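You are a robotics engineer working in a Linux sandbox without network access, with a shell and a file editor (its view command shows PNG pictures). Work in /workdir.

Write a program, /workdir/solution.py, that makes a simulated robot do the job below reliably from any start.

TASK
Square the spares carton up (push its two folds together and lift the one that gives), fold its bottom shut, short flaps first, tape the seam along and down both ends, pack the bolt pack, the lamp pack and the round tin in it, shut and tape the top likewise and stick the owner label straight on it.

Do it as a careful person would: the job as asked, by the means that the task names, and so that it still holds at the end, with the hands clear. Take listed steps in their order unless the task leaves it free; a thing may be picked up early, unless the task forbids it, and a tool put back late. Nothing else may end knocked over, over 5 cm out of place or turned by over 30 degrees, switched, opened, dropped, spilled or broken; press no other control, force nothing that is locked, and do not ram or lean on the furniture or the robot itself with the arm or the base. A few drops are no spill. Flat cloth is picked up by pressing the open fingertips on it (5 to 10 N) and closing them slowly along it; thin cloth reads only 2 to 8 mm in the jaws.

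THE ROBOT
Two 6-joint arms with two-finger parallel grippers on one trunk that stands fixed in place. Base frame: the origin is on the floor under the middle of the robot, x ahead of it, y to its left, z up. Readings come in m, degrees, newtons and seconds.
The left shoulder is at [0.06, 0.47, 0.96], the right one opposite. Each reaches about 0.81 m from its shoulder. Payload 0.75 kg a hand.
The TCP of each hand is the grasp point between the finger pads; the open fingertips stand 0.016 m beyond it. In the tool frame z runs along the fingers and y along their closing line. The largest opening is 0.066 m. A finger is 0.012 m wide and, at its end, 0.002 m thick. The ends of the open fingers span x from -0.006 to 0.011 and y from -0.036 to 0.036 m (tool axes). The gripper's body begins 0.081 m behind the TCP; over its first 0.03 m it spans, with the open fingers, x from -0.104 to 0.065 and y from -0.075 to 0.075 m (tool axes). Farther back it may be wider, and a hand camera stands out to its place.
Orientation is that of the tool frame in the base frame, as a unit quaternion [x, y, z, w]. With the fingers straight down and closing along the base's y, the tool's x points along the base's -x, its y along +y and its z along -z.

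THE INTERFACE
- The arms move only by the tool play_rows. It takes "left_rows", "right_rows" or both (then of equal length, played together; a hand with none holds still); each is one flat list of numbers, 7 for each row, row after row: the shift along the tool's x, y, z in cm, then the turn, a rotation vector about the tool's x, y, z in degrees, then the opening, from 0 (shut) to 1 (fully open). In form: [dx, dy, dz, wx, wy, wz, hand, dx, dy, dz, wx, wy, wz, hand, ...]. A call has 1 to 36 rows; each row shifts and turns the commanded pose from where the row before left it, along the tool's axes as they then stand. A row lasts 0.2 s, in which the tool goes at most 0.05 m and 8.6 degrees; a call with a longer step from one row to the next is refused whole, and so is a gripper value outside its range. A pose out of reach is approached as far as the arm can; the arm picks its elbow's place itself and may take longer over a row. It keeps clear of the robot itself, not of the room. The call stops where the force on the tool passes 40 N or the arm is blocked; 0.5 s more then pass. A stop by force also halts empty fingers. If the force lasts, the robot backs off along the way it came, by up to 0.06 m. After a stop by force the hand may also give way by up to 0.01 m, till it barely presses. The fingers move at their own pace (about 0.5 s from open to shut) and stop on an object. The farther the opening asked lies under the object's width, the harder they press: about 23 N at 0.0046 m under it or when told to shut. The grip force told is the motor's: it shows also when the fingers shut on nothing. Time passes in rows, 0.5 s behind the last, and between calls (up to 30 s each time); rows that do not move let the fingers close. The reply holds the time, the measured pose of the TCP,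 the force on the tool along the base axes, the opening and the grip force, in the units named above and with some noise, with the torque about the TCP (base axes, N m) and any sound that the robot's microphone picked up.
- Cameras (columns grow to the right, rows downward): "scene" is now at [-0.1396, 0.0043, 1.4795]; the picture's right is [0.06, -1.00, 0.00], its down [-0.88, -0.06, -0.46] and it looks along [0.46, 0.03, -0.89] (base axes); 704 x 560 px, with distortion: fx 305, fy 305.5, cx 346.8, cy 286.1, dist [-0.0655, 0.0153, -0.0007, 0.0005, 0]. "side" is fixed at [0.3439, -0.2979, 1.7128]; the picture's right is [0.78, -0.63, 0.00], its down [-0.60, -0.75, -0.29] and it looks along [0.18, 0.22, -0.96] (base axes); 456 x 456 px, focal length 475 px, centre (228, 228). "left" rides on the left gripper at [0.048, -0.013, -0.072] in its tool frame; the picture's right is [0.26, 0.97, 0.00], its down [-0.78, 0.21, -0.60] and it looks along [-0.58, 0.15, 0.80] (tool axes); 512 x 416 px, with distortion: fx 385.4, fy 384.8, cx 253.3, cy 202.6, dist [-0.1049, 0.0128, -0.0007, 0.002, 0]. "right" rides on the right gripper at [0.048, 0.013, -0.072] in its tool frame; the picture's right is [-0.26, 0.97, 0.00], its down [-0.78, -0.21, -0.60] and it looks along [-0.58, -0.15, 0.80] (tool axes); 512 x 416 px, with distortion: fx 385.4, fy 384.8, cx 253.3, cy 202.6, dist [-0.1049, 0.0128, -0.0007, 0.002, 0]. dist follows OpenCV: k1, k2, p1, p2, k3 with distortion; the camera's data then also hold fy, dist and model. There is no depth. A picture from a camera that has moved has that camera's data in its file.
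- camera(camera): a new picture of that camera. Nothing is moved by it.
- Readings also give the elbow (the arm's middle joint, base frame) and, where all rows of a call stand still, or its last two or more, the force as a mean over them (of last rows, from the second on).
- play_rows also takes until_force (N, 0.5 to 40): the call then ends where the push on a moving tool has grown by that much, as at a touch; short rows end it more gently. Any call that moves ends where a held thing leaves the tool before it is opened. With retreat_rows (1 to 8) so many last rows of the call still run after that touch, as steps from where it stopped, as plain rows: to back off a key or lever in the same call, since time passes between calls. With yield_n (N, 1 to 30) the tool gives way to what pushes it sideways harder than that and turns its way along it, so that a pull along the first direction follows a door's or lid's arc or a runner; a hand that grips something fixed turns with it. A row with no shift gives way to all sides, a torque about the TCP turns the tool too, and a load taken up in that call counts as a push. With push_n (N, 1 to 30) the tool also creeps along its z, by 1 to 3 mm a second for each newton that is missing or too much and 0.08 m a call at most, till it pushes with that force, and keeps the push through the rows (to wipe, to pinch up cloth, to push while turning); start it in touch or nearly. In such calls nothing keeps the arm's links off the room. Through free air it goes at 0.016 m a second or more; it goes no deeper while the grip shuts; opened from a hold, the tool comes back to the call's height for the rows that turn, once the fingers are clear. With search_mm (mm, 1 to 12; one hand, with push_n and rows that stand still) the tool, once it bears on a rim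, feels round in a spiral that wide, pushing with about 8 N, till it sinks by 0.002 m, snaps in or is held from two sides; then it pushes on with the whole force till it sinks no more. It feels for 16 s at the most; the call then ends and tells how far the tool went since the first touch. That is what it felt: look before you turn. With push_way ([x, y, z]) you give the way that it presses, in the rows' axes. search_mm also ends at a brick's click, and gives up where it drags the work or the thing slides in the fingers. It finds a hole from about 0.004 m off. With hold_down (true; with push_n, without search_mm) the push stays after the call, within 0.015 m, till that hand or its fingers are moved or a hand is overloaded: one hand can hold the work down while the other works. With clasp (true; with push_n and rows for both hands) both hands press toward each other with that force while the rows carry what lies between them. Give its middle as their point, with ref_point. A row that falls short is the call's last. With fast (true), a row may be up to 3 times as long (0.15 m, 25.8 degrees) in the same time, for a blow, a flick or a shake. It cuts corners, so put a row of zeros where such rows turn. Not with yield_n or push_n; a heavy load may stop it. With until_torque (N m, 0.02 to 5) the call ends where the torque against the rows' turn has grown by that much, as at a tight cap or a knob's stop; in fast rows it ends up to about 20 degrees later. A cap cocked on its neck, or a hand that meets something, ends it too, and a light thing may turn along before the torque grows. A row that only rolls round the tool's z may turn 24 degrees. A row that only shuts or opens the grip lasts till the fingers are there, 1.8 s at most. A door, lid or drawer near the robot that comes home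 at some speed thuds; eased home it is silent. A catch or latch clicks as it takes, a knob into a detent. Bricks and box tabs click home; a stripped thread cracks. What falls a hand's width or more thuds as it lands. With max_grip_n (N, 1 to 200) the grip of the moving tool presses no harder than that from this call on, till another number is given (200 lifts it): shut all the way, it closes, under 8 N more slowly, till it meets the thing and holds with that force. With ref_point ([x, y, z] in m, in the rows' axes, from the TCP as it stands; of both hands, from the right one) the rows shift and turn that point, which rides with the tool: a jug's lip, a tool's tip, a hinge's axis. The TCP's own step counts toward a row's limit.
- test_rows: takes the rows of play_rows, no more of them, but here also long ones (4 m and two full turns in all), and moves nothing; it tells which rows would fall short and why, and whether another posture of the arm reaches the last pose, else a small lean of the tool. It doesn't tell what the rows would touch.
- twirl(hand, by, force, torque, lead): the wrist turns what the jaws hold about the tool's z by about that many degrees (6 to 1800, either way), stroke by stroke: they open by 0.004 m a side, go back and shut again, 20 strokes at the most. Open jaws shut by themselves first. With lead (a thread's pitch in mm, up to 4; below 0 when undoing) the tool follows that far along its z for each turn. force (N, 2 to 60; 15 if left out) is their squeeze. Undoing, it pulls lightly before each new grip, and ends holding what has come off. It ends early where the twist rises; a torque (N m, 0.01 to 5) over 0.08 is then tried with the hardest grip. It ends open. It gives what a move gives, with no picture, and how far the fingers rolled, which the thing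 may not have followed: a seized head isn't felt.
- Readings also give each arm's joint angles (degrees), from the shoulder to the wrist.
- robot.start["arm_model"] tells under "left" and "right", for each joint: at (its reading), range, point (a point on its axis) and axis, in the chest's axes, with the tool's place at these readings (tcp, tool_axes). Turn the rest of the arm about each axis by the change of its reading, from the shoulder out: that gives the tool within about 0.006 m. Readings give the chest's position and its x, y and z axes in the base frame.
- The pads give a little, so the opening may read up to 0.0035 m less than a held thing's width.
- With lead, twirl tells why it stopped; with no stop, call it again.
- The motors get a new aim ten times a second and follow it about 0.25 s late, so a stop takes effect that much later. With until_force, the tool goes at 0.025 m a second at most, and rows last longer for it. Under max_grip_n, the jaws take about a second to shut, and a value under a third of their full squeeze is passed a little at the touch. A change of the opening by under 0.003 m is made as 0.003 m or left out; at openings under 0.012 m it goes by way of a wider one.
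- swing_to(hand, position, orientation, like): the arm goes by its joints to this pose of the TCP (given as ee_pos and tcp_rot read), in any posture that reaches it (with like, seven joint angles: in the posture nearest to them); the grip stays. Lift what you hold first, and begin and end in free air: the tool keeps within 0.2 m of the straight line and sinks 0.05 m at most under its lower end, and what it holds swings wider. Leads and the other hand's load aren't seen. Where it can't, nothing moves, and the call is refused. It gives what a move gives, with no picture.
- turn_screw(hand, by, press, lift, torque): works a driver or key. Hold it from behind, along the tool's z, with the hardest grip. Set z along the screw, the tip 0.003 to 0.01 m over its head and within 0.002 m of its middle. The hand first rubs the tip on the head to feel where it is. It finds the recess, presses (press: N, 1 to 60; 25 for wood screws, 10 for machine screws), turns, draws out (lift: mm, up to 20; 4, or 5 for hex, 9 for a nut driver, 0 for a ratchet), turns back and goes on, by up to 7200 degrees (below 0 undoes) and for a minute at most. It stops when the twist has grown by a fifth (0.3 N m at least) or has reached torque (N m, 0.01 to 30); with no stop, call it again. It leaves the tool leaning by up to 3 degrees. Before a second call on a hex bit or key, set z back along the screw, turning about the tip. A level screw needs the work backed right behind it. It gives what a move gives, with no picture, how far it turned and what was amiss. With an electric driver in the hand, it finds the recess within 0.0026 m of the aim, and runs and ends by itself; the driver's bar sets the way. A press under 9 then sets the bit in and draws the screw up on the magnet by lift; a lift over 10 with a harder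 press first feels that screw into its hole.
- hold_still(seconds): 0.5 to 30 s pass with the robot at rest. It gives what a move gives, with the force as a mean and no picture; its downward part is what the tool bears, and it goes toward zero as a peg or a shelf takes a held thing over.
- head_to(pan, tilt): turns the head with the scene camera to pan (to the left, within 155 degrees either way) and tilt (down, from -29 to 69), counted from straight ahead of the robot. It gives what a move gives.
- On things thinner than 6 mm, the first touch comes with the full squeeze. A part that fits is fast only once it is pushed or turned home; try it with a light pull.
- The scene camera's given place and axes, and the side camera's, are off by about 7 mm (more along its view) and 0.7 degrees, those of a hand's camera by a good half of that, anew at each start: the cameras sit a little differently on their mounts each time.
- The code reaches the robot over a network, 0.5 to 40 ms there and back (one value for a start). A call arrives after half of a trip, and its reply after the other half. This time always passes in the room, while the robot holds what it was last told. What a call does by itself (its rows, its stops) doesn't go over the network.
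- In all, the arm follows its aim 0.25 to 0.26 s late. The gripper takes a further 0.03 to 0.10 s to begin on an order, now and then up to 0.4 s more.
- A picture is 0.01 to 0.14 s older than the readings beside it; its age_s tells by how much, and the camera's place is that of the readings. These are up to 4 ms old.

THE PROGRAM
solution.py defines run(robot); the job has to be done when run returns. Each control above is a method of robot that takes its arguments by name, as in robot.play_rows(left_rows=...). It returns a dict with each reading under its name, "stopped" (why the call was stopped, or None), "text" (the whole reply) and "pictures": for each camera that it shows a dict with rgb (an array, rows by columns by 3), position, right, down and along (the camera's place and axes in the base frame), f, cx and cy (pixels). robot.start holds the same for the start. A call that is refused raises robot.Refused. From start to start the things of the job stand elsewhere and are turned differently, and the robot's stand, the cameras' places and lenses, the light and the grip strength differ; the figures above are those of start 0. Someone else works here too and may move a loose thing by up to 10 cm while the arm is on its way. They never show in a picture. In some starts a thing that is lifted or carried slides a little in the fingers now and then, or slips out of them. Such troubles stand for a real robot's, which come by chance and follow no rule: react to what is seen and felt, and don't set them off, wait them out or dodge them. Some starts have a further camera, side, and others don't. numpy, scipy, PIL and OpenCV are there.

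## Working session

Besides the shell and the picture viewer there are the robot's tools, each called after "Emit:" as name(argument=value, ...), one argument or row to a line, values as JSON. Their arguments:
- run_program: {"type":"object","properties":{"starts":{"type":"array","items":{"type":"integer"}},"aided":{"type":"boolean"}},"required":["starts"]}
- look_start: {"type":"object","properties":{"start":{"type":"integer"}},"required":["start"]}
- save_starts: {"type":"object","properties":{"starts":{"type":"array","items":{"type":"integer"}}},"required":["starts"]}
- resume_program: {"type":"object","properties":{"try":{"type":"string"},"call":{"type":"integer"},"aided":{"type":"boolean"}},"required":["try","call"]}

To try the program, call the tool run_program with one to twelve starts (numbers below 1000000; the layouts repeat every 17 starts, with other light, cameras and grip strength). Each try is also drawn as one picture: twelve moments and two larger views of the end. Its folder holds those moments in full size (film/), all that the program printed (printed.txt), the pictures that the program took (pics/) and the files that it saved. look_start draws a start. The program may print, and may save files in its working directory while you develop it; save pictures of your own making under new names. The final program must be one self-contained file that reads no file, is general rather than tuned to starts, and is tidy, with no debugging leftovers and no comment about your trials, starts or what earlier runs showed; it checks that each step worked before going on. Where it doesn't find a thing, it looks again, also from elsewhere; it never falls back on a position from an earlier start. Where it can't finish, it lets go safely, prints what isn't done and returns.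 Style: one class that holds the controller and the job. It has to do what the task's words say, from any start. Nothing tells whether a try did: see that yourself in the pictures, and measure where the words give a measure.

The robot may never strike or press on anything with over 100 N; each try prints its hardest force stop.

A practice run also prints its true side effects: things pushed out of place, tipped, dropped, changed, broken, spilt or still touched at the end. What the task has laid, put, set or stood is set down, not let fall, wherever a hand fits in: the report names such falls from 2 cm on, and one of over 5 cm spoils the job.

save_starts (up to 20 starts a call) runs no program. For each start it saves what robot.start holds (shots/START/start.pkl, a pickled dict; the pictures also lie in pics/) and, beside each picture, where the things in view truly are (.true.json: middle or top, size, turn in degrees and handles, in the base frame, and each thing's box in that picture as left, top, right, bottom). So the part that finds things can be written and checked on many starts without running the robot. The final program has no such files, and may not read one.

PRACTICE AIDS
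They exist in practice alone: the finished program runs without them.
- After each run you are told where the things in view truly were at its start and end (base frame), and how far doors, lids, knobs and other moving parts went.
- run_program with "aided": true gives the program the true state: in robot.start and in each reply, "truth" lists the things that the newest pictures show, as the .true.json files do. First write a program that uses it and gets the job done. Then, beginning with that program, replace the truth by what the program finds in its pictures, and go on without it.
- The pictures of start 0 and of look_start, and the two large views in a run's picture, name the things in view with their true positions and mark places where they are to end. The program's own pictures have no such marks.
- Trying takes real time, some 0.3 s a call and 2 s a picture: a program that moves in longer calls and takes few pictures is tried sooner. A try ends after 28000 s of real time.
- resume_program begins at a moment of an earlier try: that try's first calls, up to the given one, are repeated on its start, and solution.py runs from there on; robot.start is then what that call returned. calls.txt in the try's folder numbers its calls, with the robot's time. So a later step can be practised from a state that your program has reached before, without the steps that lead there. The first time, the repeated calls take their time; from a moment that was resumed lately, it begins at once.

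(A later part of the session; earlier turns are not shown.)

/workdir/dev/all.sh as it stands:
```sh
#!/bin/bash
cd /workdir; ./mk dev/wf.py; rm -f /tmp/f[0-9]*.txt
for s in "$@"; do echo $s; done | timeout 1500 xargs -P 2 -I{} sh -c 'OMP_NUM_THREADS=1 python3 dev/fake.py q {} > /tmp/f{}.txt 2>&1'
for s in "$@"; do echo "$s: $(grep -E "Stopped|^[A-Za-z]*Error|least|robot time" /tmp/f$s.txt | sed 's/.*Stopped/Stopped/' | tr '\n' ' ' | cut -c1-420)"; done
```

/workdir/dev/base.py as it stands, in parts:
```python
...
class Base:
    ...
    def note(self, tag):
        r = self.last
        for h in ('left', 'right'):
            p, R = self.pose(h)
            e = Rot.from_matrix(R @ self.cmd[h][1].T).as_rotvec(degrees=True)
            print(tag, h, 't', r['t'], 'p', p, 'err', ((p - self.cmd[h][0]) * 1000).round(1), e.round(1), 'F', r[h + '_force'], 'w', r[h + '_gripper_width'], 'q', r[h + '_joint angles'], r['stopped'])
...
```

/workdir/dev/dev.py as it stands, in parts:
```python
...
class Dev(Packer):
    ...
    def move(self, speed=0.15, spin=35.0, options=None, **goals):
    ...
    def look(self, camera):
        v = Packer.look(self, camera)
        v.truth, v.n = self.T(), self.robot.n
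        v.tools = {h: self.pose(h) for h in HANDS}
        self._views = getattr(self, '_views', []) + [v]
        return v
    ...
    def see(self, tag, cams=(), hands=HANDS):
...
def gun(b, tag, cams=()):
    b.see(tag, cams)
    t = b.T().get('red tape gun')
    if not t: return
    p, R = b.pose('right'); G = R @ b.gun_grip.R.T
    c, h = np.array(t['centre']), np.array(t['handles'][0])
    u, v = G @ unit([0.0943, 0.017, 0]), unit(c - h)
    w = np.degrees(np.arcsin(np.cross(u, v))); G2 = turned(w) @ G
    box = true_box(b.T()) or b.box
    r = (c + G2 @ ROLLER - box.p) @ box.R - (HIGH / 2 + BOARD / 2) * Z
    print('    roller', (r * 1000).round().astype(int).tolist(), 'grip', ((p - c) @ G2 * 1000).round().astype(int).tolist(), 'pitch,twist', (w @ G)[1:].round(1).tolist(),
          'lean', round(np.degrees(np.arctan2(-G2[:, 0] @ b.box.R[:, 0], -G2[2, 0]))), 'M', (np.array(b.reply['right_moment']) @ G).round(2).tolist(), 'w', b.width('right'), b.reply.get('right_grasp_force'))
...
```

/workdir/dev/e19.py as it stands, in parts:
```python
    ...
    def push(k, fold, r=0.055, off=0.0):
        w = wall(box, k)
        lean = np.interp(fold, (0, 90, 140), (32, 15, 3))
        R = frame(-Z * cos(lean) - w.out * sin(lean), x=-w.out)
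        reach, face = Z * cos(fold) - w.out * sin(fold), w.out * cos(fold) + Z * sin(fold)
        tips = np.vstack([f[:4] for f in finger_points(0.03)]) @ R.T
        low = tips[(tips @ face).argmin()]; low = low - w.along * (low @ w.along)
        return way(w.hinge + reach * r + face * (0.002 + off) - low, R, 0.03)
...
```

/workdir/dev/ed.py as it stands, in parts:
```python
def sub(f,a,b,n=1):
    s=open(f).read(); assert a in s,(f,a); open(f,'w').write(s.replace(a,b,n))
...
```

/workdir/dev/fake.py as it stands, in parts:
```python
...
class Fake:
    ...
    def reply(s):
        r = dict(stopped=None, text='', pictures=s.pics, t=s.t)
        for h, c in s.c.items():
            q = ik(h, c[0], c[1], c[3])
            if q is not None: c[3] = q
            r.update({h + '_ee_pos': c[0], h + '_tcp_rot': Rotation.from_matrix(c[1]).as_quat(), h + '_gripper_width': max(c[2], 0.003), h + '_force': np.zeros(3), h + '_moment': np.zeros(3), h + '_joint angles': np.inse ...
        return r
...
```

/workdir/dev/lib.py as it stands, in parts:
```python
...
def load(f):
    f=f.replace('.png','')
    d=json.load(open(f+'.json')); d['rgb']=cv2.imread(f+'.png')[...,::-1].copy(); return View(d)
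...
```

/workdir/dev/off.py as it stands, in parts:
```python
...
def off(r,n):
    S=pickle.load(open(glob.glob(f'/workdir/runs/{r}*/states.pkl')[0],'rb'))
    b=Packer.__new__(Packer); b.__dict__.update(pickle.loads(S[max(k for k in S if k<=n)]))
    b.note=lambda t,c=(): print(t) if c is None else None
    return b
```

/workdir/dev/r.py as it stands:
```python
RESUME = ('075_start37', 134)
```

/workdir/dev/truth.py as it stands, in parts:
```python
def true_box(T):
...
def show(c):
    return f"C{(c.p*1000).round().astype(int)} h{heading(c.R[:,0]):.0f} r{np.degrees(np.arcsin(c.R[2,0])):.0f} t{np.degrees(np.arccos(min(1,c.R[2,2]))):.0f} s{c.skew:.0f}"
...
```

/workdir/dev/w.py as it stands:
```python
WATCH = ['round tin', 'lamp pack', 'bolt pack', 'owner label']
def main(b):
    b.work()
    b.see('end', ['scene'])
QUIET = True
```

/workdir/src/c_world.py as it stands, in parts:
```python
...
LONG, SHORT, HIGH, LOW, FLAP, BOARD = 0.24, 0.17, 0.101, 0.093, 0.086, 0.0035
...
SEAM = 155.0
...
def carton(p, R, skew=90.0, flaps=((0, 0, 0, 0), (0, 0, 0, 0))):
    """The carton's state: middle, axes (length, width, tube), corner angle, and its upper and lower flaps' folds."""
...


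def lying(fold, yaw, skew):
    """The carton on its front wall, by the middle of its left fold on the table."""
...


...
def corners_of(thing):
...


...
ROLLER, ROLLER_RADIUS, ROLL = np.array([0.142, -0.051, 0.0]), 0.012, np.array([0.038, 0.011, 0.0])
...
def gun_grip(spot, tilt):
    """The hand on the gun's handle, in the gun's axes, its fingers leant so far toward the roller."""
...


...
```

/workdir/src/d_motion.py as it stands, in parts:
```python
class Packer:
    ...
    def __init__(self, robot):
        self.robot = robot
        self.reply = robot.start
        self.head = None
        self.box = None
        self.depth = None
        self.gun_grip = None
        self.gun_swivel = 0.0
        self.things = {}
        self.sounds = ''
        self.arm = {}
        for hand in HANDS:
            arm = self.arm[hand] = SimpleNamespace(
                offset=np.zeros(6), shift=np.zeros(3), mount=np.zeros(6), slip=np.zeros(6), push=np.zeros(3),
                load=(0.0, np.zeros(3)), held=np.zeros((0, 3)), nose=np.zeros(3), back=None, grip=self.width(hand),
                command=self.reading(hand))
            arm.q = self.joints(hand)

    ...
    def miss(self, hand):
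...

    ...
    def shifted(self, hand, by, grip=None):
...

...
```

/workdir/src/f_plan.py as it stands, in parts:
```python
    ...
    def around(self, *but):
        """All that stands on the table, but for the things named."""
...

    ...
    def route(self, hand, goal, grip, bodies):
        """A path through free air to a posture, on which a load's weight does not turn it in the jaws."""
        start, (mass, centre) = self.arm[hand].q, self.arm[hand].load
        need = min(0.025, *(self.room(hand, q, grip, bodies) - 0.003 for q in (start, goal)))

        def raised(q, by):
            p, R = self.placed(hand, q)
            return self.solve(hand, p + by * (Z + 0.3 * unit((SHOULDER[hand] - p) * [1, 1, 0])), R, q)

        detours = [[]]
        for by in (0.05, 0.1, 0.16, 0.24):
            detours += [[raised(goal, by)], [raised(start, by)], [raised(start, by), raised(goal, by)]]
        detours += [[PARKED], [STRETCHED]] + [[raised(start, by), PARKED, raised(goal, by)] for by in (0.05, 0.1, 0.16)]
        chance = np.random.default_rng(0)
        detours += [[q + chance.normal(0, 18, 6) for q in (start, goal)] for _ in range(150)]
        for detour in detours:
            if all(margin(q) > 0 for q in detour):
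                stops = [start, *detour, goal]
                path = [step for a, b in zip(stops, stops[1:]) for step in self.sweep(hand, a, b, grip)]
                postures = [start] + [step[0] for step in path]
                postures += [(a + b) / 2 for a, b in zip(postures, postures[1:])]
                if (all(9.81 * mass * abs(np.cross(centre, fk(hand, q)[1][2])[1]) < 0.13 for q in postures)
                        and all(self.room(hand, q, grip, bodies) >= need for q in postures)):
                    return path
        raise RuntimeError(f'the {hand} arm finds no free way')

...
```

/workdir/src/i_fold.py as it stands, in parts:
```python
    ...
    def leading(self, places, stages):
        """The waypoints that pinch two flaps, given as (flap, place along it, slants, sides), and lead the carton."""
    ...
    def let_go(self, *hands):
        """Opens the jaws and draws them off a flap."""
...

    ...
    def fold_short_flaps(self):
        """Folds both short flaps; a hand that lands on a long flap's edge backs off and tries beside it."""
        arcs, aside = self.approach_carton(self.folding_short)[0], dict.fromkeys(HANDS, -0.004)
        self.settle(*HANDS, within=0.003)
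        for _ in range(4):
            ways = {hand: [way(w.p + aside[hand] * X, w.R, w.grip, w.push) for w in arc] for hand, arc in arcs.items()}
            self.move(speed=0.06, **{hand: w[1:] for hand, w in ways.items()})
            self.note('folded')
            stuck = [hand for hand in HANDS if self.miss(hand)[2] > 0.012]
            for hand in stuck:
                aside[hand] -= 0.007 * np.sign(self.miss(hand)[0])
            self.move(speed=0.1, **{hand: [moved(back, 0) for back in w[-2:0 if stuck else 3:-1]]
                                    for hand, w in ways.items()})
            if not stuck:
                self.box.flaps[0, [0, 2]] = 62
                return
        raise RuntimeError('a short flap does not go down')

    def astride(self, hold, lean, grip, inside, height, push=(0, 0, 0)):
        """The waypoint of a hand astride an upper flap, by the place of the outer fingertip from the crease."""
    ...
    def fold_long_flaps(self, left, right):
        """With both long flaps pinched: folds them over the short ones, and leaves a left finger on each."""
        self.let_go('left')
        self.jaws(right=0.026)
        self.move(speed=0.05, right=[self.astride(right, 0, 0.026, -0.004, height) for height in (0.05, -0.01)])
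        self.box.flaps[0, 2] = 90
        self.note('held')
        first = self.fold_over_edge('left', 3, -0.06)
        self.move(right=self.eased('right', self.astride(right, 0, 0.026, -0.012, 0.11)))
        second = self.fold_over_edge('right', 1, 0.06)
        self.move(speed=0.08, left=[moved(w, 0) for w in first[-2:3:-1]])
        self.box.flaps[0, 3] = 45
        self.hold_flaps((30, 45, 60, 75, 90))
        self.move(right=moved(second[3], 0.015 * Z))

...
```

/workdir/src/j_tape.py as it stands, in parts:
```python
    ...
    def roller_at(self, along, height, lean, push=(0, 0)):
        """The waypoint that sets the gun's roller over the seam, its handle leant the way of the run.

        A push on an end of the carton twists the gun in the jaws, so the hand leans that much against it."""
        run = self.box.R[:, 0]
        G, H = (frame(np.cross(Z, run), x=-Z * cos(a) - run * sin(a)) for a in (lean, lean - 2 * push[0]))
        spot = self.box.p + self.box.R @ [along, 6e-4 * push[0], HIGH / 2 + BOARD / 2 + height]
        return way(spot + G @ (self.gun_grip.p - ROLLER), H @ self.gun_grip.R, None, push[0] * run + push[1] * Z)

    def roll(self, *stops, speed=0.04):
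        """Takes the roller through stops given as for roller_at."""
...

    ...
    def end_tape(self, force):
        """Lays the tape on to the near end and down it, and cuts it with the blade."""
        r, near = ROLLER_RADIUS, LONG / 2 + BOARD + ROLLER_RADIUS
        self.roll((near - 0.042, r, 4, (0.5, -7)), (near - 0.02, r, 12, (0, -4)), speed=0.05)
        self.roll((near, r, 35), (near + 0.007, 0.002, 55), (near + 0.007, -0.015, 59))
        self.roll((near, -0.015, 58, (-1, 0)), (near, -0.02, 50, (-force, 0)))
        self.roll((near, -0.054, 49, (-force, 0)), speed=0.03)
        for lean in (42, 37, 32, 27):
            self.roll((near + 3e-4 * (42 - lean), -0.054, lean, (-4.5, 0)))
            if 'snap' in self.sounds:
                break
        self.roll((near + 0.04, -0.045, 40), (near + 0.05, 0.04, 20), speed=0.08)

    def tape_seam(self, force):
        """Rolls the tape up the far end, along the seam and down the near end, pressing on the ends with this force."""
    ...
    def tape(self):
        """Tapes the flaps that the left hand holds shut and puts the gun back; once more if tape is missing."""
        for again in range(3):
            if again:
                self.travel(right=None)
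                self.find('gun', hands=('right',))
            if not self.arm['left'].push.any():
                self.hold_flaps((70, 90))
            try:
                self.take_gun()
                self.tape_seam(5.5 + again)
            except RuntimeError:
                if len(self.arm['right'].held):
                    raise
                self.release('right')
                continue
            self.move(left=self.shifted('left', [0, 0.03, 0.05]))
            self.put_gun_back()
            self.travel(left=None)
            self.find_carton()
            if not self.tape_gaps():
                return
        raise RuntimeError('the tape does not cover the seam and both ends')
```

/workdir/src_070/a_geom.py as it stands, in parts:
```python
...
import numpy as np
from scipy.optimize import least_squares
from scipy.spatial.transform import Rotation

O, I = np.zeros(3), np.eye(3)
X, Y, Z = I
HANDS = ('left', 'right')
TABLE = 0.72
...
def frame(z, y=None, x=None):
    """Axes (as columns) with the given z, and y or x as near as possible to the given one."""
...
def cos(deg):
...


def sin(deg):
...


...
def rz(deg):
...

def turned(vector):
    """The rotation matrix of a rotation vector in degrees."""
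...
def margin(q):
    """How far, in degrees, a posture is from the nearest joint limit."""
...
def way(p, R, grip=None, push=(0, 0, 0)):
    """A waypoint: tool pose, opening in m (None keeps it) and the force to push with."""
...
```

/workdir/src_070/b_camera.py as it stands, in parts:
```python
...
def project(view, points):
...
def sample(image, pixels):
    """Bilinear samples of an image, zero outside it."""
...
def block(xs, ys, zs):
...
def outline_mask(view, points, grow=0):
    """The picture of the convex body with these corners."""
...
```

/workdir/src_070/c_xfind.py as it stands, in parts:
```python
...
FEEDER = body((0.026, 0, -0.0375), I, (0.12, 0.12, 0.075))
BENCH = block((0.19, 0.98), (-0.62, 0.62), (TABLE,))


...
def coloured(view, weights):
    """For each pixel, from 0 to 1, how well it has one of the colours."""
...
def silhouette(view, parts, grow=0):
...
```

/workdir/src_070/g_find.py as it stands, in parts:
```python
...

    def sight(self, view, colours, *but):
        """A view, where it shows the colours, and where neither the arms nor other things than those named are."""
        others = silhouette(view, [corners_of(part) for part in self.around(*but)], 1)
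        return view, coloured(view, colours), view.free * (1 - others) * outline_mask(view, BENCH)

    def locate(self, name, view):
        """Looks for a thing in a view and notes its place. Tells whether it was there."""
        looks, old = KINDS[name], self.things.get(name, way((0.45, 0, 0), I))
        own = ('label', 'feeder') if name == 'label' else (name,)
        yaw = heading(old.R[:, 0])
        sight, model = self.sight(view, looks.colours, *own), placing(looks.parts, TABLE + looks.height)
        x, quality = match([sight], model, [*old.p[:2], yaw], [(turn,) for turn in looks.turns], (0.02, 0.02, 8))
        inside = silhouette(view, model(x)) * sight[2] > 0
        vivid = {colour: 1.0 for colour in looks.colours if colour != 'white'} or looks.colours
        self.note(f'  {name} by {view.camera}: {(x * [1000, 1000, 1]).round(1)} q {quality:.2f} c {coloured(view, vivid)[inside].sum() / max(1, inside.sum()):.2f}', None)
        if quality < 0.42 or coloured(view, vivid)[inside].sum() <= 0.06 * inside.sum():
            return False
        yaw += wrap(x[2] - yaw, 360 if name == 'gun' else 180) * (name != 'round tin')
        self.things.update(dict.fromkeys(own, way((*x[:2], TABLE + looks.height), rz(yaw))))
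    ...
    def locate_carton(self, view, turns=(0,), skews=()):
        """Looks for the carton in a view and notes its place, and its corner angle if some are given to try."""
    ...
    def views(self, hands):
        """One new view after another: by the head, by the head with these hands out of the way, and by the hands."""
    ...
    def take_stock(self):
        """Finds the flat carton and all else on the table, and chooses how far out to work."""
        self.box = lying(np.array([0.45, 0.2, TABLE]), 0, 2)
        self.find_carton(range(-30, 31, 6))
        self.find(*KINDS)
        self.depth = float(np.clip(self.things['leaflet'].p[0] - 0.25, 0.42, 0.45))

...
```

View /workdir/v/a.png

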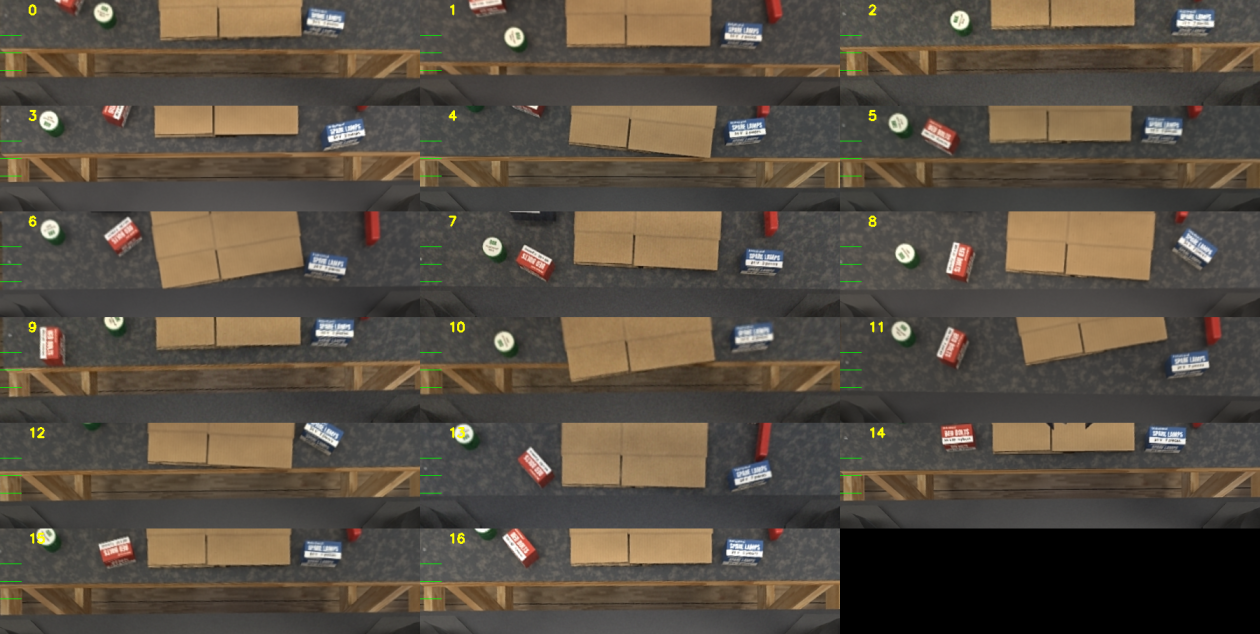

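```bash
cd /workdir && python3 - <<'EOF'
exec(open('dev/ed.py').read())
sub('src/c_xfind.py', "BENCH = block((0.19, 0.98), (-0.62, 0.62), (TABLE,))\n", "")
sub('src/g_find.py', '''    def sight(self, view, colours, *but):
        """A view, where it shows the colours, and where neither the arms nor other things than those named are."""
        others = silhouette(view, [corners_of(part) for part in self.around(*but)], 1)
        return view, coloured(view, colours), view.free * (1 - others) * outline_mask(view, BENCH)
''', '''    def sight(self, view, colours, *but):
        """A view, where it shows the colours, and where neither the arms nor other things than those named are.

        The table's wooden edge has the carton's colour, so a search for brown stays behind it."""
        others = silhouette(view, [corners_of(part) for part in self.around(*but)], 1)
        front = self.edge if 'brown' in colours else 0.19
        top, inner = (outline_mask(view, block((x, 0.98), (-0.62, 0.62), (TABLE,))) for x in (front, front + 0.008))
        return view, coloured(view, colours) * top, view.free * (1 - others) * inner

    def find_edge(self):
        """Notes how far out the table's front edge is."""
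        view = self.look('scene')
        brown = coloured(view, {'brown': 1.0})
        for x in np.arange(0.19, 0.36, 0.002):
            line = project(view, [[x, y, TABLE] for y in np.outer((1, -1), np.linspace(0.28, 0.55, 28)).ravel()])
            if sample(brown, line).mean() > 0.4:
                self.edge = x + 0.003
''')
sub('src/g_find.py', "        self.box = lying(np.array([0.45, 0.2, TABLE]), 0, 2)\n", "        self.box = lying(np.array([0.45, 0.2, TABLE]), 0, 2)\n        self.find_edge()\n")
sub('src/d_motion.py', "        self.depth = None\n", "        self.edge = 0.19\n        self.depth = None\n")
sub('src/j_tape.py', '''        A push on an end of the carton twists the gun in the jaws, so the hand leans that much against it."""
        run = self.box.R[:, 0]
        G, H = (frame(np.cross(Z, run), x=-Z * cos(a) - run * sin(a)) for a in (lean, lean - 2 * push[0]))
        spot = self.box.p + self.box.R @ [along, 6e-4 * push[0], HIGH / 2 + BOARD / 2 + height]
        return way(spot + G @ (self.gun_grip.p - ROLLER), H @ self.gun_grip.R, None, push[0] * run + push[1] * Z)
''', '''        A push on an end of the carton twists the gun about the fingers, so the hand turns that much against it."""
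        run, grip = self.box.R[:, 0], self.gun_grip
        G = frame(np.cross(Z, run), x=-Z * cos(lean) - run * sin(lean))
        spot = self.box.p + along * run + (HIGH / 2 + BOARD / 2 + height) * Z
        return way(spot + G @ (grip.p - ROLLER), G @ grip.R @ rz(2.4 * push[0]), None, push[0] * run + push[1] * Z)
''')
sub('src/j_tape.py', '''        self.roll((near, r, 35), (near + 0.007, 0.002, 55), (near + 0.007, -0.015, 59))
        self.roll((near, -0.015, 58, (-1, 0)), (near, -0.02, 50, (-force, 0)))
        self.roll((near, -0.054, 49, (-force, 0)), speed=0.03)
''', '''        self.roll((near, r, 35), (near + 0.008, 0.002, 52), (near + 0.008, -0.026, 56))
        self.roll((near, -0.027, 56, (-1, 0)), (near, -0.034, 50, (-force, 0)))
        self.roll((near, -0.022, 50, (-force, 0)))
        self.roll((near, -0.054, 49, (-force, 0)), speed=0.03)
''')
sub('src/j_tape.py', "self.tape_seam(5.5 + again)", "self.tape_seam(5.0 + again / 2)")
sub('src/f_plan.py', '''        for detour in detours:
            if all(margin(q) > 0 for q in detour):''', '''        for bearable, detour in itertools.product((0.13, 0.17, 0.3), detours):
            if all(margin(q) > 0 for q in detour):''')
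sub('src/f_plan.py', "[1]) < 0.13 for q in postures)", "[1]) < bearable for q in postures)")
sub('dev/dev.py', """    w = np.degrees(np.arcsin(np.cross(u, v))); G2 = turned(w) @ G
""", """    from scipy.optimize import least_squares
    ab = least_squares(lambda a: turned(a[0] * R[:, 2]) @ turned(a[1] * R[:, 1]) @ u - v, [0, 0]).x
    G2 = turned(ab[0] * R[:, 2]) @ turned(ab[1] * R[:, 1]) @ G
""")
sub('dev/dev.py', "(w @ G)[1:].round(1).tolist(),", "[round(-ab[1], 1), round(-ab[0], 1), round(np.degrees(np.arcsin(G2[:, 2] @ b.box.R[:, 0])))],")
sub('dev/dev.py', "round(-ab[1], 1), round(-ab[0], 1)", "round(-float(ab[1]), 1), round(-float(ab[0]), 1)")
EOF
cat > /tmp/c4.py <<'EOF'
exec(open('dev/off.py').read()); exec(open('dev/truth.py').read())
for run in ('078_start43','078_start34','078_start37','078_start46'):
    V=[v for v in pickle.load(open(glob.glob(f'runs/{run}*/views.pkl')[0],'rb')) if v.camera=='scene']
    b=off(run,40); b.edge=.19; b.look=lambda c: V[1]; b.find_edge(); e=b.edge; print(run,'edge',round(e,3))
    out=[]
    for v in V[2:]:
        c=true_box(v.truth)
        b=off(run,v.n-1)
        if c is None or b.box is None or b.box.R[2,2]<.9 or np.linalg.norm(b.box.p-c.p)>.03: continue
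        r=[]
        for ed in (.19,e):
            b=off(run,v.n-1); b.edge=ed; L=[]; b.note=lambda t,c=(): L.append(t); b.locate_carton(v)
            r.append(f"{(b.box.p-c.p)[0]*1000:.0f},{(b.box.p-c.p)[1]*1000:.0f} q{L[-1][-3:]}")
        if r[0]!=r[1]: out.append(f'#{v.n} '+' > '.join(r))
    print('; '.join(out))
EOF
timeout 500 python3 /tmp/c4.py
```

```text
078_start43 edge 0.321
#120 1,-0 q.83 > 1,-1 q.88; #125 1,-0 q.86 > 1,-1 q.90; #133 -0,-0 q.70 > -1,-1 q.70; #152 2,-1 q.90 > 3,-1 q.92; #153 1,-1 q.91 > 3,-1 q.94; #168 0,-0 q.71 > 2,-1 q.73; #173 0,-0 q.70 > 3,-0 q.74; #181 -0,-0 q.69 > 2,-0 q.74; #200 1,-1 q.89 > 2,-1 q.92; #201 1,-1 q.88 > 2,-1 q.91; #216 1,0 q.66 > 3,-0 q.71; #221 1,0 q.68 > 2,0 q.75; #228 2,0 q.70 > 3,-0 q.74; #244 1,-1 q.91 > 2,-1 q.94; #245 1,-1 q.91 > 2,-1 q.94; #269 -16,8 q.61 > 2,0 q.77; #276 2,-2 q.60 > 2,-2 q.81; #277 -17,1 q.64 > 2,-2 q.84; #284 -17,1 q.63 > 1,-3 q.84; #291 -17,-1 q.58 > 1,-1 q.78; #301 -17,0 q.61 > 2,-3 q.85; #302 -17,-0 q.66 > 2,-3 q.86; #303 -17,0 q.62 > 3,-2 q.84; #304 -17,1 q.65 > 2,-3 q.84; #314 -17,0 q.62 > 1,-3 q.83; #318 -18,-1 q.54 > 1,-1 q.89; #328 -13,-1 q.65 > 2,-3 q.85; #329 -13,-1 q.63 > 2,-3 q.87; #330 -13,-2 q.62 > 2,-3 q.88; #331 -13,-1 q.70 > 2,-3 q.85; #346 -13,-1 q.65 > 1,-2 q.85; #354 -13,-1 q.65 > 2,-3 q.84; #360 -13,-2 q.57 > 2,-1 q.87; #370 -13,-1 q.63 > 3,-2 q.86; #371 -13,-2 q.64 > 3,-3 q.86; #372 -13,-2 q.65 > 2,-3 q.87; #374 -13,-0 q.62 > 3,-2 q.87; #378 -12,-3 q.71 > 1,-2 q.95; #384 -9,-1 q.79 > -1,-1 q.97; #386 -9,-1 q.75 > -0,-1 q.97
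078_start34 edge 0.319
#145 0,-1 q.83 > 0,-2 q.90; #150 0,-1 q.85 > 0,-1 q.90; #158 -1,-1 q.65 > -0,-2 q.73; #175 0,-2 q.91 > 1,-2 q.96; #176 0,-2 q.92 > 1,-2 q.94; #201 1,1 q.75 > -2,-3 q.76; #208 3,-4 q.90 > 3,-4 q.87; #209 3,-4 q.89 > 2,-3 q.84; #216 3,-4 q.89 > 2,-3 q.84; #223 3,-4 q.87 > 1,-3 q.84; #233 3,-4 q.88 > 2,-4 q.84; #234 3,-4 q.88 > 2,-4 q.84; #235 3,-4 q.88 > 2,-4 q.85; #236 3,-4 q.88 > 2,-4 q.84; #244 3,-4 q.87 > 2,-4 q.84; #249 3,-4 q.89 > 2,-3 q.84; #259 3,-4 q.86 > 1,-3 q.87; #260 3,-4 q.88 > 1,-3 q.84; #261 3,-4 q.86 > 1,-3 q.84; #262 3,-4 q.88 > 1,-3 q.85; #269 3,-4 q.89 > 2,-3 q.84; #273 3,-5 q.87 > 2,-3 q.80; #283 3,-3 q.89 > 2,-3 q.84; #284 3,-3 q.88 > 2,-3 q.84; #285 3,-3 q.88 > 2,-3 q.84; #287 3,-3 q.87 > 2,-2 q.83; #290 3,-4 q.97 > 2,-3 q.94; #295 3,-2 q.96 > -0,-2 q.98; #297 2,-2 q.98 > 1,-2 q.98; #322 1,-2 q.75 > 1,-3 q.91; #327 1,-2 q.77 > 1,-2 q.91; #335 1,-2 q.69 > 1,-2 q.79; #351 0,-2 q.86 > 0,-2 q.94; #352 1,-2 q.85 > 0,-2 q.94; #360 1,-2 q.84 > 1,-2 q.94; #365 1,-2 q.84 > 1,-3 q.92; #366 2,-3 q.85 > 1,-3 q.91
078_start37 edge 0.319
#120 -1,4 q.84 > -1,4 q.91; #125 -1,4 q.87 > -1,4 q.94; #133 -1,4 q.86 > -1,4 q.93; #149 1,3 q.92 > 2,3 q.94; #150 0,4 q.93 > 1,3 q.97; #163 -1,4 q.64 > -2,4 q.67; #168 -1,4 q.63 > -1,4 q.69; #175 -2,4 q.61 > -2,5 q.65; #190 -1,4 q.72 > -1,3 q.73
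078_start46 edge 0.323
#125 4,-0 q.84 > 5,-1 q.92; #139 4,-0 q.84 > 5,-1 q.92; #144 4,-0 q.84 > 4,-1 q.92; #152 4,-0 q.86 > 5,-0 q.92; #169 6,-0 q.82 > 6,-1 q.89; #170 5,-0 q.84 > 6,-0 q.89; #184 4,-0 q.63 > 7,-0 q.64; #189 4,0 q.61 > 8,0 q.60; #196 3,0 q.61 > 5,0 q.66; #212 5,-0 q.86 > 6,-0 q.91; #213 5,-0 q.87 > 5,-0 q.91; #226 6,1 q.62 > 10,1 q.75; #231 7,1 q.61 > 11,1 q.75; #239 5,1 q.65 > 7,0 q.67; #258 5,-0 q.87 > 5,-0 q.90; #259 5,-0 q.87 > 5,-0 q.90
```

```bash
cd /workdir && cat > dev/x.py <<'EOF'
def main(b):
    b.edge = .321
    print(show(b.box))
    stage = carton([0.418, -0.05, b.box.p[2]], rz(SEAM))
    ways, holds = b.leading({'left': (3, 0.082, (-45, -30, -15), (1, -1)), 'right': (1, 0.075, (0,), (-1,))}, [stage])
    print(holds)
    for k in (2, 3, 4):
        b.move(speed=0.08, **{h: w[k] for h, w in ways.items()})
        b.see(f'w{k}', ['scene'])
    b.box = carton(stage.p, stage.R, 90, b.box.flaps)
    b.let_go('left')
    b.see('left off', ['scene'])
    b.locate_carton(b.look('scene'))
QUIET = True
EOF
echo "RESUME = ('078_start43', 391)" > dev/r.py; ./mk dev/x.py dev/r.py
```

```text
(no output)
```

Emit:
resume_program(
  try="078_start43",
  call=391,
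  aided=true,
)

```text
start 43: the program ran to its end; ended at 756 s after 10 calls; force stops 1, the hardest at 40 N; side effects: spares carton front top is still touched; spares carton left top is still touched; picture: runs/079_start43/film.png
truly, at the start (base frame, m): spares carton middle [0.495, 0.05, 0.722], turned -90.0 degrees; bolt pack middle [0.362, 0.458, 0.737], turned 179.0 degrees; spares carton inside top [0.45, 0.05, 0.808], turned -90.0 degrees; lamp pack middle [0.383, -0.32, 0.74], turned -93.0 degrees; round tin middle [0.424, 0.28, 0.735], turned -153.0 degrees; owner label middle [0.535, 0.265, 0.795], turned -90.0 degrees; spares carton back bottom flap middle [0.401, -0.12, 0.732], turned to 0.0 degrees (shut 90.0, open 0.0); spares carton front bottom flap middle [0.401, 0.05, 0.722], turned to 0.0 degrees (shut 90.0, open 0.0); spares carton back wall middle [0.495, -0.12, 0.732], turned to 178.0 degrees (shut 90.0, open 0.0); spares carton left bottom flap middle [0.405, 0.085, 0.729], turned to 0.0 degrees (shut 90.0, open 0.0); label feeder middle [0.561, 0.265, 0.757], turned -90.0 degrees; spares carton left wall middle [0.495, 0.085, 0.729], turned to 2.0 degrees (shut 90.0, open 0.0); spares carton back top flap middle [0.589, -0.12, 0.732], turned to 0.0 degrees (shut 90.0, open 0.0); spares carton front top flap middle [0.589, 0.05, 0.722], turned to 0.0 degrees (shut 90.0, open 0.0); spares carton left top flap middle [0.585, 0.085, 0.729], turned to 0.0 degrees (shut 90.0, open 0.0); red tape gun middle [0.569, -0.371, 0.749], turned 10.0 degrees
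truly, at the end (base frame, m): spares carton middle [0.382, -0.132, 0.773], turned 154.0 degrees; bolt pack middle [0.41, -0.025, 0.743], turned -122.0 degrees; spares carton inside top [0.42, -0.054, 0.728], turned 154.0 degrees; lamp pack middle [0.463, -0.054, 0.747], turned -111.0 degrees; round tin middle [0.503, -0.088, 0.743], turned 175.0 degrees; owner label middle [0.535, 0.265, 0.795], turned -90.0 degrees; spares carton front top flap middle [0.382, -0.133, 0.867], turned to -1.7 degrees (shut 90.0, open 0.0); spares carton left top flap middle [0.499, -0.093, 0.85], turned to 45.4 degrees (shut 90.0, open 0.0); spares carton back top flap middle [0.452, 0.027, 0.866], turned to 0.5 degrees (shut 90.0, open 0.0); spares carton left wall middle [0.527, -0.106, 0.773], turned to 87.8 degrees (shut 90.0, open 0.0); spares carton right top flap middle [0.347, -0.017, 0.816], turned to 94.7 degrees (shut 90.0, open 0.0); spares carton left bottom flap middle [0.488, -0.088, 0.726], turned to 89.9 degrees (shut 90.0, open 0.0); spares carton front bottom flap middle [0.401, -0.093, 0.722], turned to 90.1 degrees (shut 90.0, open 0.0); spares carton back wall middle [0.452, 0.027, 0.772], turned to 92.2 degrees (shut 90.0, open 0.0); spares carton right wall middle [0.308, 0.0, 0.773], turned to 87.8 degrees (shut 90.0, open 0.0); spares carton back bottom flap middle [0.434, -0.012, 0.722], turned to 90.1 degrees (shut 90.0, open 0.0)
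truly, parts that move: spares carton back bottom flap turns from 90 (shut) to 0 (open) degrees: 0 at the start, -11.2 to 90.3 on the way, 90.1 at the end; spares carton front bottom flap turns from 90 (shut) to 0 (open) degrees: 0 at the start, -1.5 to 90.4 on the way, 90.1 at the end; spares carton back wall turns from 90 (shut) to 0 (open) degrees: 178 at the start, 82.7 to 178 on the way, 92.2 at the end; spares carton left bottom flap turns from 90 (shut) to 0 (open) degrees: 0 at the start, -2 to 170.2 on the way, 89.9 at the end; spares carton left wall turns from 90 (shut) to 0 (open) degrees: 2 at the start, 2 to 97.3 on the way, 87.8 at the end; spares carton back top flap turns from 90 (shut) to 0 (open) degrees: 0 at the start, -4.7 to 3.6 on the way, 0.5 at the end; spares carton front top flap turns from 90 (shut) to 0 (open) degrees: 0 at the start, -2.4 to 6.8 on the way, -1.7 at the end; spares carton left top flap turns from 90 (shut) to 0 (open) degrees: 0 at the start, -1.9 to 86.1 on the way, 45.4 at the end
```

```bash
cd /workdir && grep -v "^ *$" runs/079*/printed.txt | cut -c1-200
```

```text
C[391 -19 772] h91 r0 t0 s89
chose left room 0.0150 cost 0.0015
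chose right room 0.0150 cost 0.0000
{'left': (3, 0.082, -15, 1), 'right': (1, 0.075, 0, -1)}
#393 w2 L[478 70 895]e[2 0 -3]F[12 -10 -5]w2 R[306 -94 896]e[1 3 -3]F[0 1 -5]w2 | C[390 -19 776] h90 r0 t1 s88 bb90 fb90 ft-2 lb90 lt45 rt95
#395 w3 L[376 65 893]e[-1 0 -5]F[7 -9 -4]w2 R[450 -162 894]e[1 -1 -4]F[-7 -5 -3]w2 | C[415 -52 775] h154 r0 t1 s88 bb90 fb90 ft-2 lb90 lt45 rt95
#397 w4 L[376 64 892]e[0 -1 1]F[0 -2 7]w2 R[452 -163 892]e[2 -2 0]F[-1 -2 5]w2 | C[417 -53 773] h154 r0 t0 s88 bb90 fb90 ft-2 lb90 lt45 rt95
#400 left off L[373 68 946]e[3 0 1]F[-1 0 -4]w40 R[452 -163 891]e[2 -3 0]F[0 0 3]w2 | C[417 -53 773] h154 r0 t0 s88 bb90 fb90 ft-2 lb90 lt45 rt95
  carton by scene: C[413 -51 772] h155 r0 t0 s90 q 0.81
```

```bash
cd /workdir && sed -n '/^def alike/,/^$/p' src/*.py; python3 - <<'EOF'
exec(open('dev/ed.py').read())
sub('src/i_fold.py', '''        for _ in range(4):
            ways = {hand: [way(w.p + aside[hand] * X, w.R, w.grip, w.push) for w in arc] for hand, arc in arcs.items()}
            self.move(speed=0.06, **{hand: w[1:] for hand, w in ways.items()})
            self.note('folded')
            stuck = [hand for hand in HANDS if self.miss(hand)[2] > 0.012]
            for hand in stuck:
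                aside[hand] -= 0.007 * np.sign(self.miss(hand)[0])
''', '''        for blind in (1, -2, 3, 0):
            ways = {hand: [way(w.p + aside[hand] * X, w.R, w.grip, w.push) for w in arc] for hand, arc in arcs.items()}
            stopped = self.move(speed=0.06, **{hand: w[1:] for hand, w in ways.items()})
            self.note('folded')
            stuck = [hand for hand in HANDS if self.miss(hand)[2] > 0.012 or stopped and f'{hand} hand' in self.reply['text']]
            for hand in stuck:
                aside[hand] += 0.007 * (blind if stopped else -np.sign(self.miss(hand)[0]))
''')
sub('src/i_fold.py', '''        self.move(speed=0.05, right=[self.astride(right, 0, 0.026, -0.004, height) for height in (0.05, -0.01)])
        self.box.flaps[0, 2] = 90
        self.note('held')
''', '''        self.box.flaps[0, 2] = 90
        for _ in range(3):
            self.move(speed=0.05, right=[self.astride(right, 0, 0.026, -0.004, height) for height in (0.05, -0.01)])
            self.note('held')
            if np.linalg.norm(self.miss('right')) < 0.015:
                break
            self.move(speed=0.05, right=self.shifted('right', 0.05 * Z))
            self.locate_carton(self.look('scene'))
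''')
EOF
timeout 300 dev/all.sh 9 6 | cut -c1-100; ./mk dev/w.py; grep -h "hand)" runs/078_start43/printed.txt | head -3
```

```text
def alike(a, b):
    """Whether two poses are the same but for the errors of seeing."""
    return np.linalg.norm(a.p - b.p) < 0.012 and np.linalg.norm(turn_of(a.R @ b.R.T)) < 7

9: robot time 597 cpu 46 least [(121, -0.008), (122, -0.042), (123, -0.036), (124, 0.011), (125, 0.0
6: robot time 590 cpu 40 least [(116, -0.008), (117, -0.042), (118, -0.036), (119, 0.011), (120, 0.0
   #339 stopped in row 4 (left hand): the held thing left the tool; the commanded pose is now the measured one
   #376 stopped in row 21 (right hand): the force on the tool passed its limit at 40 N
   #399 stopped in row 19 (left hand): the force on the tool passed its limit at 40 N
```

Emit:
run_program(
  starts=[37,46,43,57],
  aided=true,
)

```text
start 37: the program ran to its end; ended at 705 s after 378 calls; force stops 0; side effects: none; picture: runs/080_start37/film.png
truly, at the start (base frame, m): spares carton middle [0.495, 0.05, 0.722], turned -90.0 degrees; bolt pack middle [0.435, 0.268, 0.737], turned -21.0 degrees; spares carton inside top [0.45, 0.05, 0.808], turned -90.0 degrees; lamp pack middle [0.35, -0.357, 0.74], turned -79.0 degrees; round tin middle [0.387, 0.455, 0.735], turned 65.0 degrees; owner label middle [0.535, 0.265, 0.795], turned -90.0 degrees; spares carton back bottom flap middle [0.401, -0.12, 0.732], turned to 0.0 degrees (shut 90.0, open 0.0); spares carton front bottom flap middle [0.401, 0.05, 0.722], turned to 0.0 degrees (shut 90.0, open 0.0); spares carton left bottom flap middle [0.405, 0.085, 0.729], turned to 0.0 degrees (shut 90.0, open 0.0); label feeder middle [0.561, 0.265, 0.757], turned -90.0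 degrees; spares carton back wall middle [0.495, -0.12, 0.732], turned to 178.0 degrees (shut 90.0, open 0.0); spares carton left wall middle [0.495, 0.085, 0.729], turned to 2.0 degrees (shut 90.0, open 0.0); spares carton back top flap middle [0.589, -0.12, 0.732], turned to 0.0 degrees (shut 90.0, open 0.0); spares carton left top flap middle [0.585, 0.085, 0.729], turned to 0.0 degrees (shut 90.0, open 0.0); spares carton front top flap middle [0.589, 0.05, 0.722], turned to 0.0 degrees (shut 90.0, open 0.0)
truly, at the end (base frame, m): spares carton middle [0.384, -0.133, 0.772], turned 154.0 degrees; bolt pack middle [0.415, -0.012, 0.743], turned 60.0 degrees; spares carton inside top [0.421, -0.055, 0.728], turned 154.0 degrees; lamp pack middle [0.468, -0.049, 0.747], turned 63.0 degrees; round tin middle [0.502, -0.092, 0.743], turned 75.0 degrees; owner label middle [0.404, -0.089, 0.825], turned -115.0 degrees; red tape gun middle [0.581, -0.387, 0.749], turned -5.0 degrees
truly, parts that move: spares carton back bottom flap turns from 90 (shut) to 0 (open) degrees: 0 at the start, -11.2 to 90.3 on the way, 90 at the end; spares carton front bottom flap turns from 90 (shut) to 0 (open) degrees: 0 at the start, -0.3 to 90.4 on the way, 90 at the end; spares carton left bottom flap turns from 90 (shut) to 0 (open) degrees: 0 at the start, -1 to 172 on the way, 89.7 at the end; spares carton back wall turns from 90 (shut) to 0 (open) degrees: 178 at the start, 84.7 to 178 on the way, 92.3 at the end; spares carton left wall turns from 90 (shut) to 0 (open) degrees: 2 at the start, 2 to 95.3 on the way, 87.7 at the end; spares carton back top flap turns from 90 (shut) to 0 (open) degrees: 0 at the start, -0.9 to 90.4 on the way, 90.2 at the end; spares carton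 left top flap turns from 90 (shut) to 0 (open) degrees: 0 at the start, -1.7 to 126 on the way, 90 at the end; spares carton front top flap turns from 90 (shut) to 0 (open) degrees: 0 at the start, 0 to 90.4 on the way, 90.3 at the end

start 46: the program ran to its end; ended at 1036 s after 557 calls; force stops 0; side effects: none; picture: runs/080_start46/film.png
truly, at the start (base frame, m): spares carton middle [0.46, 0.045, 0.722], turned -93.0 degrees; bolt pack middle [0.575, 0.396, 0.737], turned 21.0 degrees; spares carton inside top [0.415, 0.048, 0.808], turned -93.0 degrees; lamp pack middle [0.393, -0.315, 0.74], turned -121.0 degrees; round tin middle [0.452, 0.327, 0.735], turned 133.0 degrees; owner label middle [0.544, 0.26, 0.795], turned -90.0 degrees; spares carton back bottom flap middle [0.356, -0.119, 0.732], turned to 0.0 degrees (shut 90.0, open 0.0); spares carton back wall middle [0.45, -0.124, 0.732], turned to 178.0 degrees (shut 90.0, open 0.0); label feeder middle [0.57, 0.26, 0.757], turned -90.0 degrees; spares carton front bottom flap middle [0.366, 0.051, 0.722], turned to 0.0 degrees (shut 90.0, open 0.0); spares carton left bottom flap middle [0.372, 0.086, 0.729], turned to 0.0 degrees (shut 90.0, open 0.0); spares carton back top flap middle [0.543, -0.13, 0.732], turned to 0.0 degrees (shut 90.0, open 0.0); spares carton left wall middle [0.462, 0.08, 0.729], turned to 2.0 degrees (shut 90.0, open 0.0); spares carton front top flap middle [0.553, 0.04, 0.722], turned to 0.0 degrees (shut 90.0, open 0.0); spares carton left top flap middle [0.552, 0.075, 0.729], turned to 0.0 degrees (shut 90.0, open 0.0)
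truly, at the end (base frame, m): spares carton middle [0.383, -0.131, 0.772], turned 155.0 degrees; bolt pack middle [0.418, -0.005, 0.743], turned 67.0 degrees; spares carton inside top [0.42, -0.052, 0.728], turned 155.0 degrees; lamp pack middle [0.468, -0.043, 0.747], turned -116.0 degrees; round tin middle [0.503, -0.085, 0.743], turned 111.0 degrees; owner label middle [0.544, 0.26, 0.795], turned -90.0 degrees
truly, parts that move: spares carton back bottom flap turns from 90 (shut) to 0 (open) degrees: 0 at the start, -15.3 to 90.3 on the way, 90 at the end; spares carton back wall turns from 90 (shut) to 0 (open) degrees: 178 at the start, 82.8 to 178 on the way, 92.3 at the end; spares carton front bottom flap turns from 90 (shut) to 0 (open) degrees: 0 at the start, -0.4 to 90.4 on the way, 90 at the end; spares carton left bottom flap turns from 90 (shut) to 0 (open) degrees: 0 at the start, -0.6 to 172 on the way, 89.7 at the end; spares carton back top flap turns from 90 (shut) to 0 (open) degrees: 0 at the start, -1.5 to 90.4 on the way, 90.3 at the end; spares carton left wall turns from 90 (shut) to 0 (open) degrees: 2 at the start, 2 to 97.2 on the way, 87.7 at the end; spares carton front top flap turns from 90 (shut) to 0 (open) degrees: 0 at the start, -0.9 to 90.3 on the way, 90.3 at the end; spares carton left top flap turns from 90 (shut) to 0 (open) degrees: 0 at the start, -2.1 to 126.1 on the way, 90 at the end

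start 43: the program ran to its end; ended at 835 s after 430 calls; force stops 0; side effects: none; picture: runs/080_start43/film.png
truly, at the start (base frame, m): spares carton middle [0.495, 0.05, 0.722], turned -90.0 degrees; bolt pack middle [0.362, 0.458, 0.737], turned 179.0 degrees; spares carton inside top [0.45, 0.05, 0.808], turned -90.0 degrees; lamp pack middle [0.383, -0.32, 0.74], turned -93.0 degrees; round tin middle [0.424, 0.28, 0.735], turned -153.0 degrees; owner label middle [0.535, 0.265, 0.795], turned -90.0 degrees; spares carton back bottom flap middle [0.401, -0.12, 0.732], turned to 0.0 degrees (shut 90.0, open 0.0); spares carton front bottom flap middle [0.401, 0.05, 0.722], turned to 0.0 degrees (shut 90.0, open 0.0); spares carton back wall middle [0.495, -0.12, 0.732], turned to 178.0 degrees (shut 90.0, open 0.0); spares carton left bottom flap middle [0.405, 0.085, 0.729], turned to 0.0 degrees (shut 90.0, open 0.0); label feeder middle [0.561, 0.265, 0.757], turned -90.0 degrees; spares carton left wall middle [0.495, 0.085, 0.729], turned to 2.0 degrees (shut 90.0, open 0.0); spares carton back top flap middle [0.589, -0.12, 0.732], turned to 0.0 degrees (shut 90.0, open 0.0); spares carton front top flap middle [0.589, 0.05, 0.722], turned to 0.0 degrees (shut 90.0, open 0.0); spares carton left top flap middle [0.585, 0.085, 0.729], turned to 0.0 degrees (shut 90.0, open 0.0); red tape gun middle [0.569, -0.371, 0.749], turned 10.0 degrees
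truly, at the end (base frame, m): spares carton middle [0.381, -0.133, 0.772], turned 154.0 degrees; bolt pack middle [0.419, -0.009, 0.743], turned -116.0 degrees; spares carton inside top [0.419, -0.055, 0.728], turned 154.0 degrees; lamp pack middle [0.468, -0.046, 0.747], turned -116.0 degrees; round tin middle [0.501, -0.092, 0.743], turned 171.0 degrees; owner label middle [0.401, -0.089, 0.825], turned -115.0 degrees; red tape gun middle [0.555, -0.392, 0.749], turned -6.0 degrees; label feeder middle [0.561, 0.265, 0.757], turned -90.0 degrees
truly, parts that move: spares carton back bottom flap turns from 90 (shut) to 0 (open) degrees: 0 at the start, -20.9 to 90.3 on the way, 90 at the end; spares carton front bottom flap turns from 90 (shut) to 0 (open) degrees: 0 at the start, -0.9 to 90.4 on the way, 90 at the end; spares carton back wall turns from 90 (shut) to 0 (open) degrees: 178 at the start, 85.8 to 178 on the way, 91.9 at the end; spares carton left bottom flap turns from 90 (shut) to 0 (open) degrees: 0 at the start, -0.6 to 169.5 on the way, 89.7 at the end; spares carton left wall turns from 90 (shut) to 0 (open) degrees: 2 at the start, 2 to 94.2 on the way, 88.1 at the end; spares carton back top flap turns from 90 (shut) to 0 (open) degrees: 0 at the start, -1.1 to 90.4 on the way, 90.2 at the end; spares carton front top flap turns from 90 (shut) to 0 (open) degrees: 0 at the start, -1.7 to 90.3 on the way, 90.3 at the end; spares carton left top flap turns from 90 (shut) to 0 (open) degrees: 0 at the start, -2.1 to 126 on the way, 90 at the end

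start 57: the program ran to its end; ended at 673 s after 365 calls; force stops 0; side effects: none; picture: runs/080_start57/film.png
truly, at the start (base frame, m): spares carton middle [0.374, 0.049, 0.722], turned -81.0 degrees; bolt pack middle [0.365, 0.253, 0.737], turned 127.0 degrees; spares carton inside top [0.33, 0.042, 0.808], turned -81.0 degrees; lamp pack middle [0.275, -0.311, 0.74], turned -100.0 degrees; round tin middle [0.381, 0.454, 0.735], turned 113.0 degrees; owner label middle [0.472, 0.293, 0.795], turned -91.0 degrees; spares carton back wall middle [0.4, -0.119, 0.732], turned to 178.0 degrees (shut 90.0, open 0.0); spares carton back bottom flap middle [0.307, -0.133, 0.732], turned to 0.0 degrees (shut 90.0, open 0.0); spares carton front bottom flap middle [0.281, 0.035, 0.722], turned to 0.0 degrees (shut 90.0, open 0.0); spares carton left wall middle [0.369, 0.084, 0.729], turned to 2.0 degrees (shut 90.0, open 0.0); spares carton left bottom flap middle [0.28, 0.07, 0.729], turned to 0.0 degrees (shut 90.0, open 0.0); spares carton back top flap middle [0.492, -0.104, 0.732], turned to 0.0 degrees (shut 90.0, open 0.0); spares carton front top flap middle [0.467, 0.063, 0.722], turned to 0.0 degrees (shut 90.0, open 0.0); spares carton left top flap middle [0.457, 0.098, 0.729], turned to 0.0 degrees (shut 90.0, open 0.0); label feeder middle [0.498, 0.293, 0.757], turned -91.0 degrees; leaflet middle [0.715, 0.005, 0.853], turned -84.0 degrees
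truly, at the end (base frame, m): spares carton middle [0.389, -0.13, 0.772], turned 154.0 degrees; bolt pack middle [0.427, -0.008, 0.743], turned -111.0 degrees; lamp pack middle [0.473, -0.05, 0.747], turned 59.0 degrees; round tin middle [0.508, -0.089, 0.743], turned 109.0 degrees; owner label middle [0.406, -0.085, 0.825], turned -115.0 degrees; red tape gun middle [0.5, -0.42, 0.749], turned -8.0 degrees; label feeder middle [0.498, 0.293, 0.757], turned -91.0 degrees
truly, parts that move: spares carton back wall turns from 90 (shut) to 0 (open) degrees: 178 at the start, 83.7 to 178 on the way, 92.1 at the end; spares carton back bottom flap turns from 90 (shut) to 0 (open) degrees: 0 at the start, -17.5 to 90.3 on the way, 90 at the end; spares carton front bottom flap turns from 90 (shut) to 0 (open) degrees: 0 at the start, -1.4 to 90.4 on the way, 90 at the end; spares carton left wall turns from 90 (shut) to 0 (open) degrees: 2 at the start, 2 to 96.3 on the way, 87.9 at the end; spares carton left bottom flap turns from 90 (shut) to 0 (open) degrees: 0 at the start, -0.3 to 172 on the way, 89.7 at the end; spares carton back top flap turns from 90 (shut) to 0 (open) degrees: 0 at the start, -1.1 to 90.4 on the way, 90.2 at the end; spares carton front top flap turns from 90 (shut) to 0 (open) degrees: 0 at the start, -1.3 to 90.3 on the way, 90.3 at the end; spares carton left top flap turns from 90 (shut) to 0 (open) degrees: 0 at the start, -1.8 to 126.1 on the way, 90 at the end
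```

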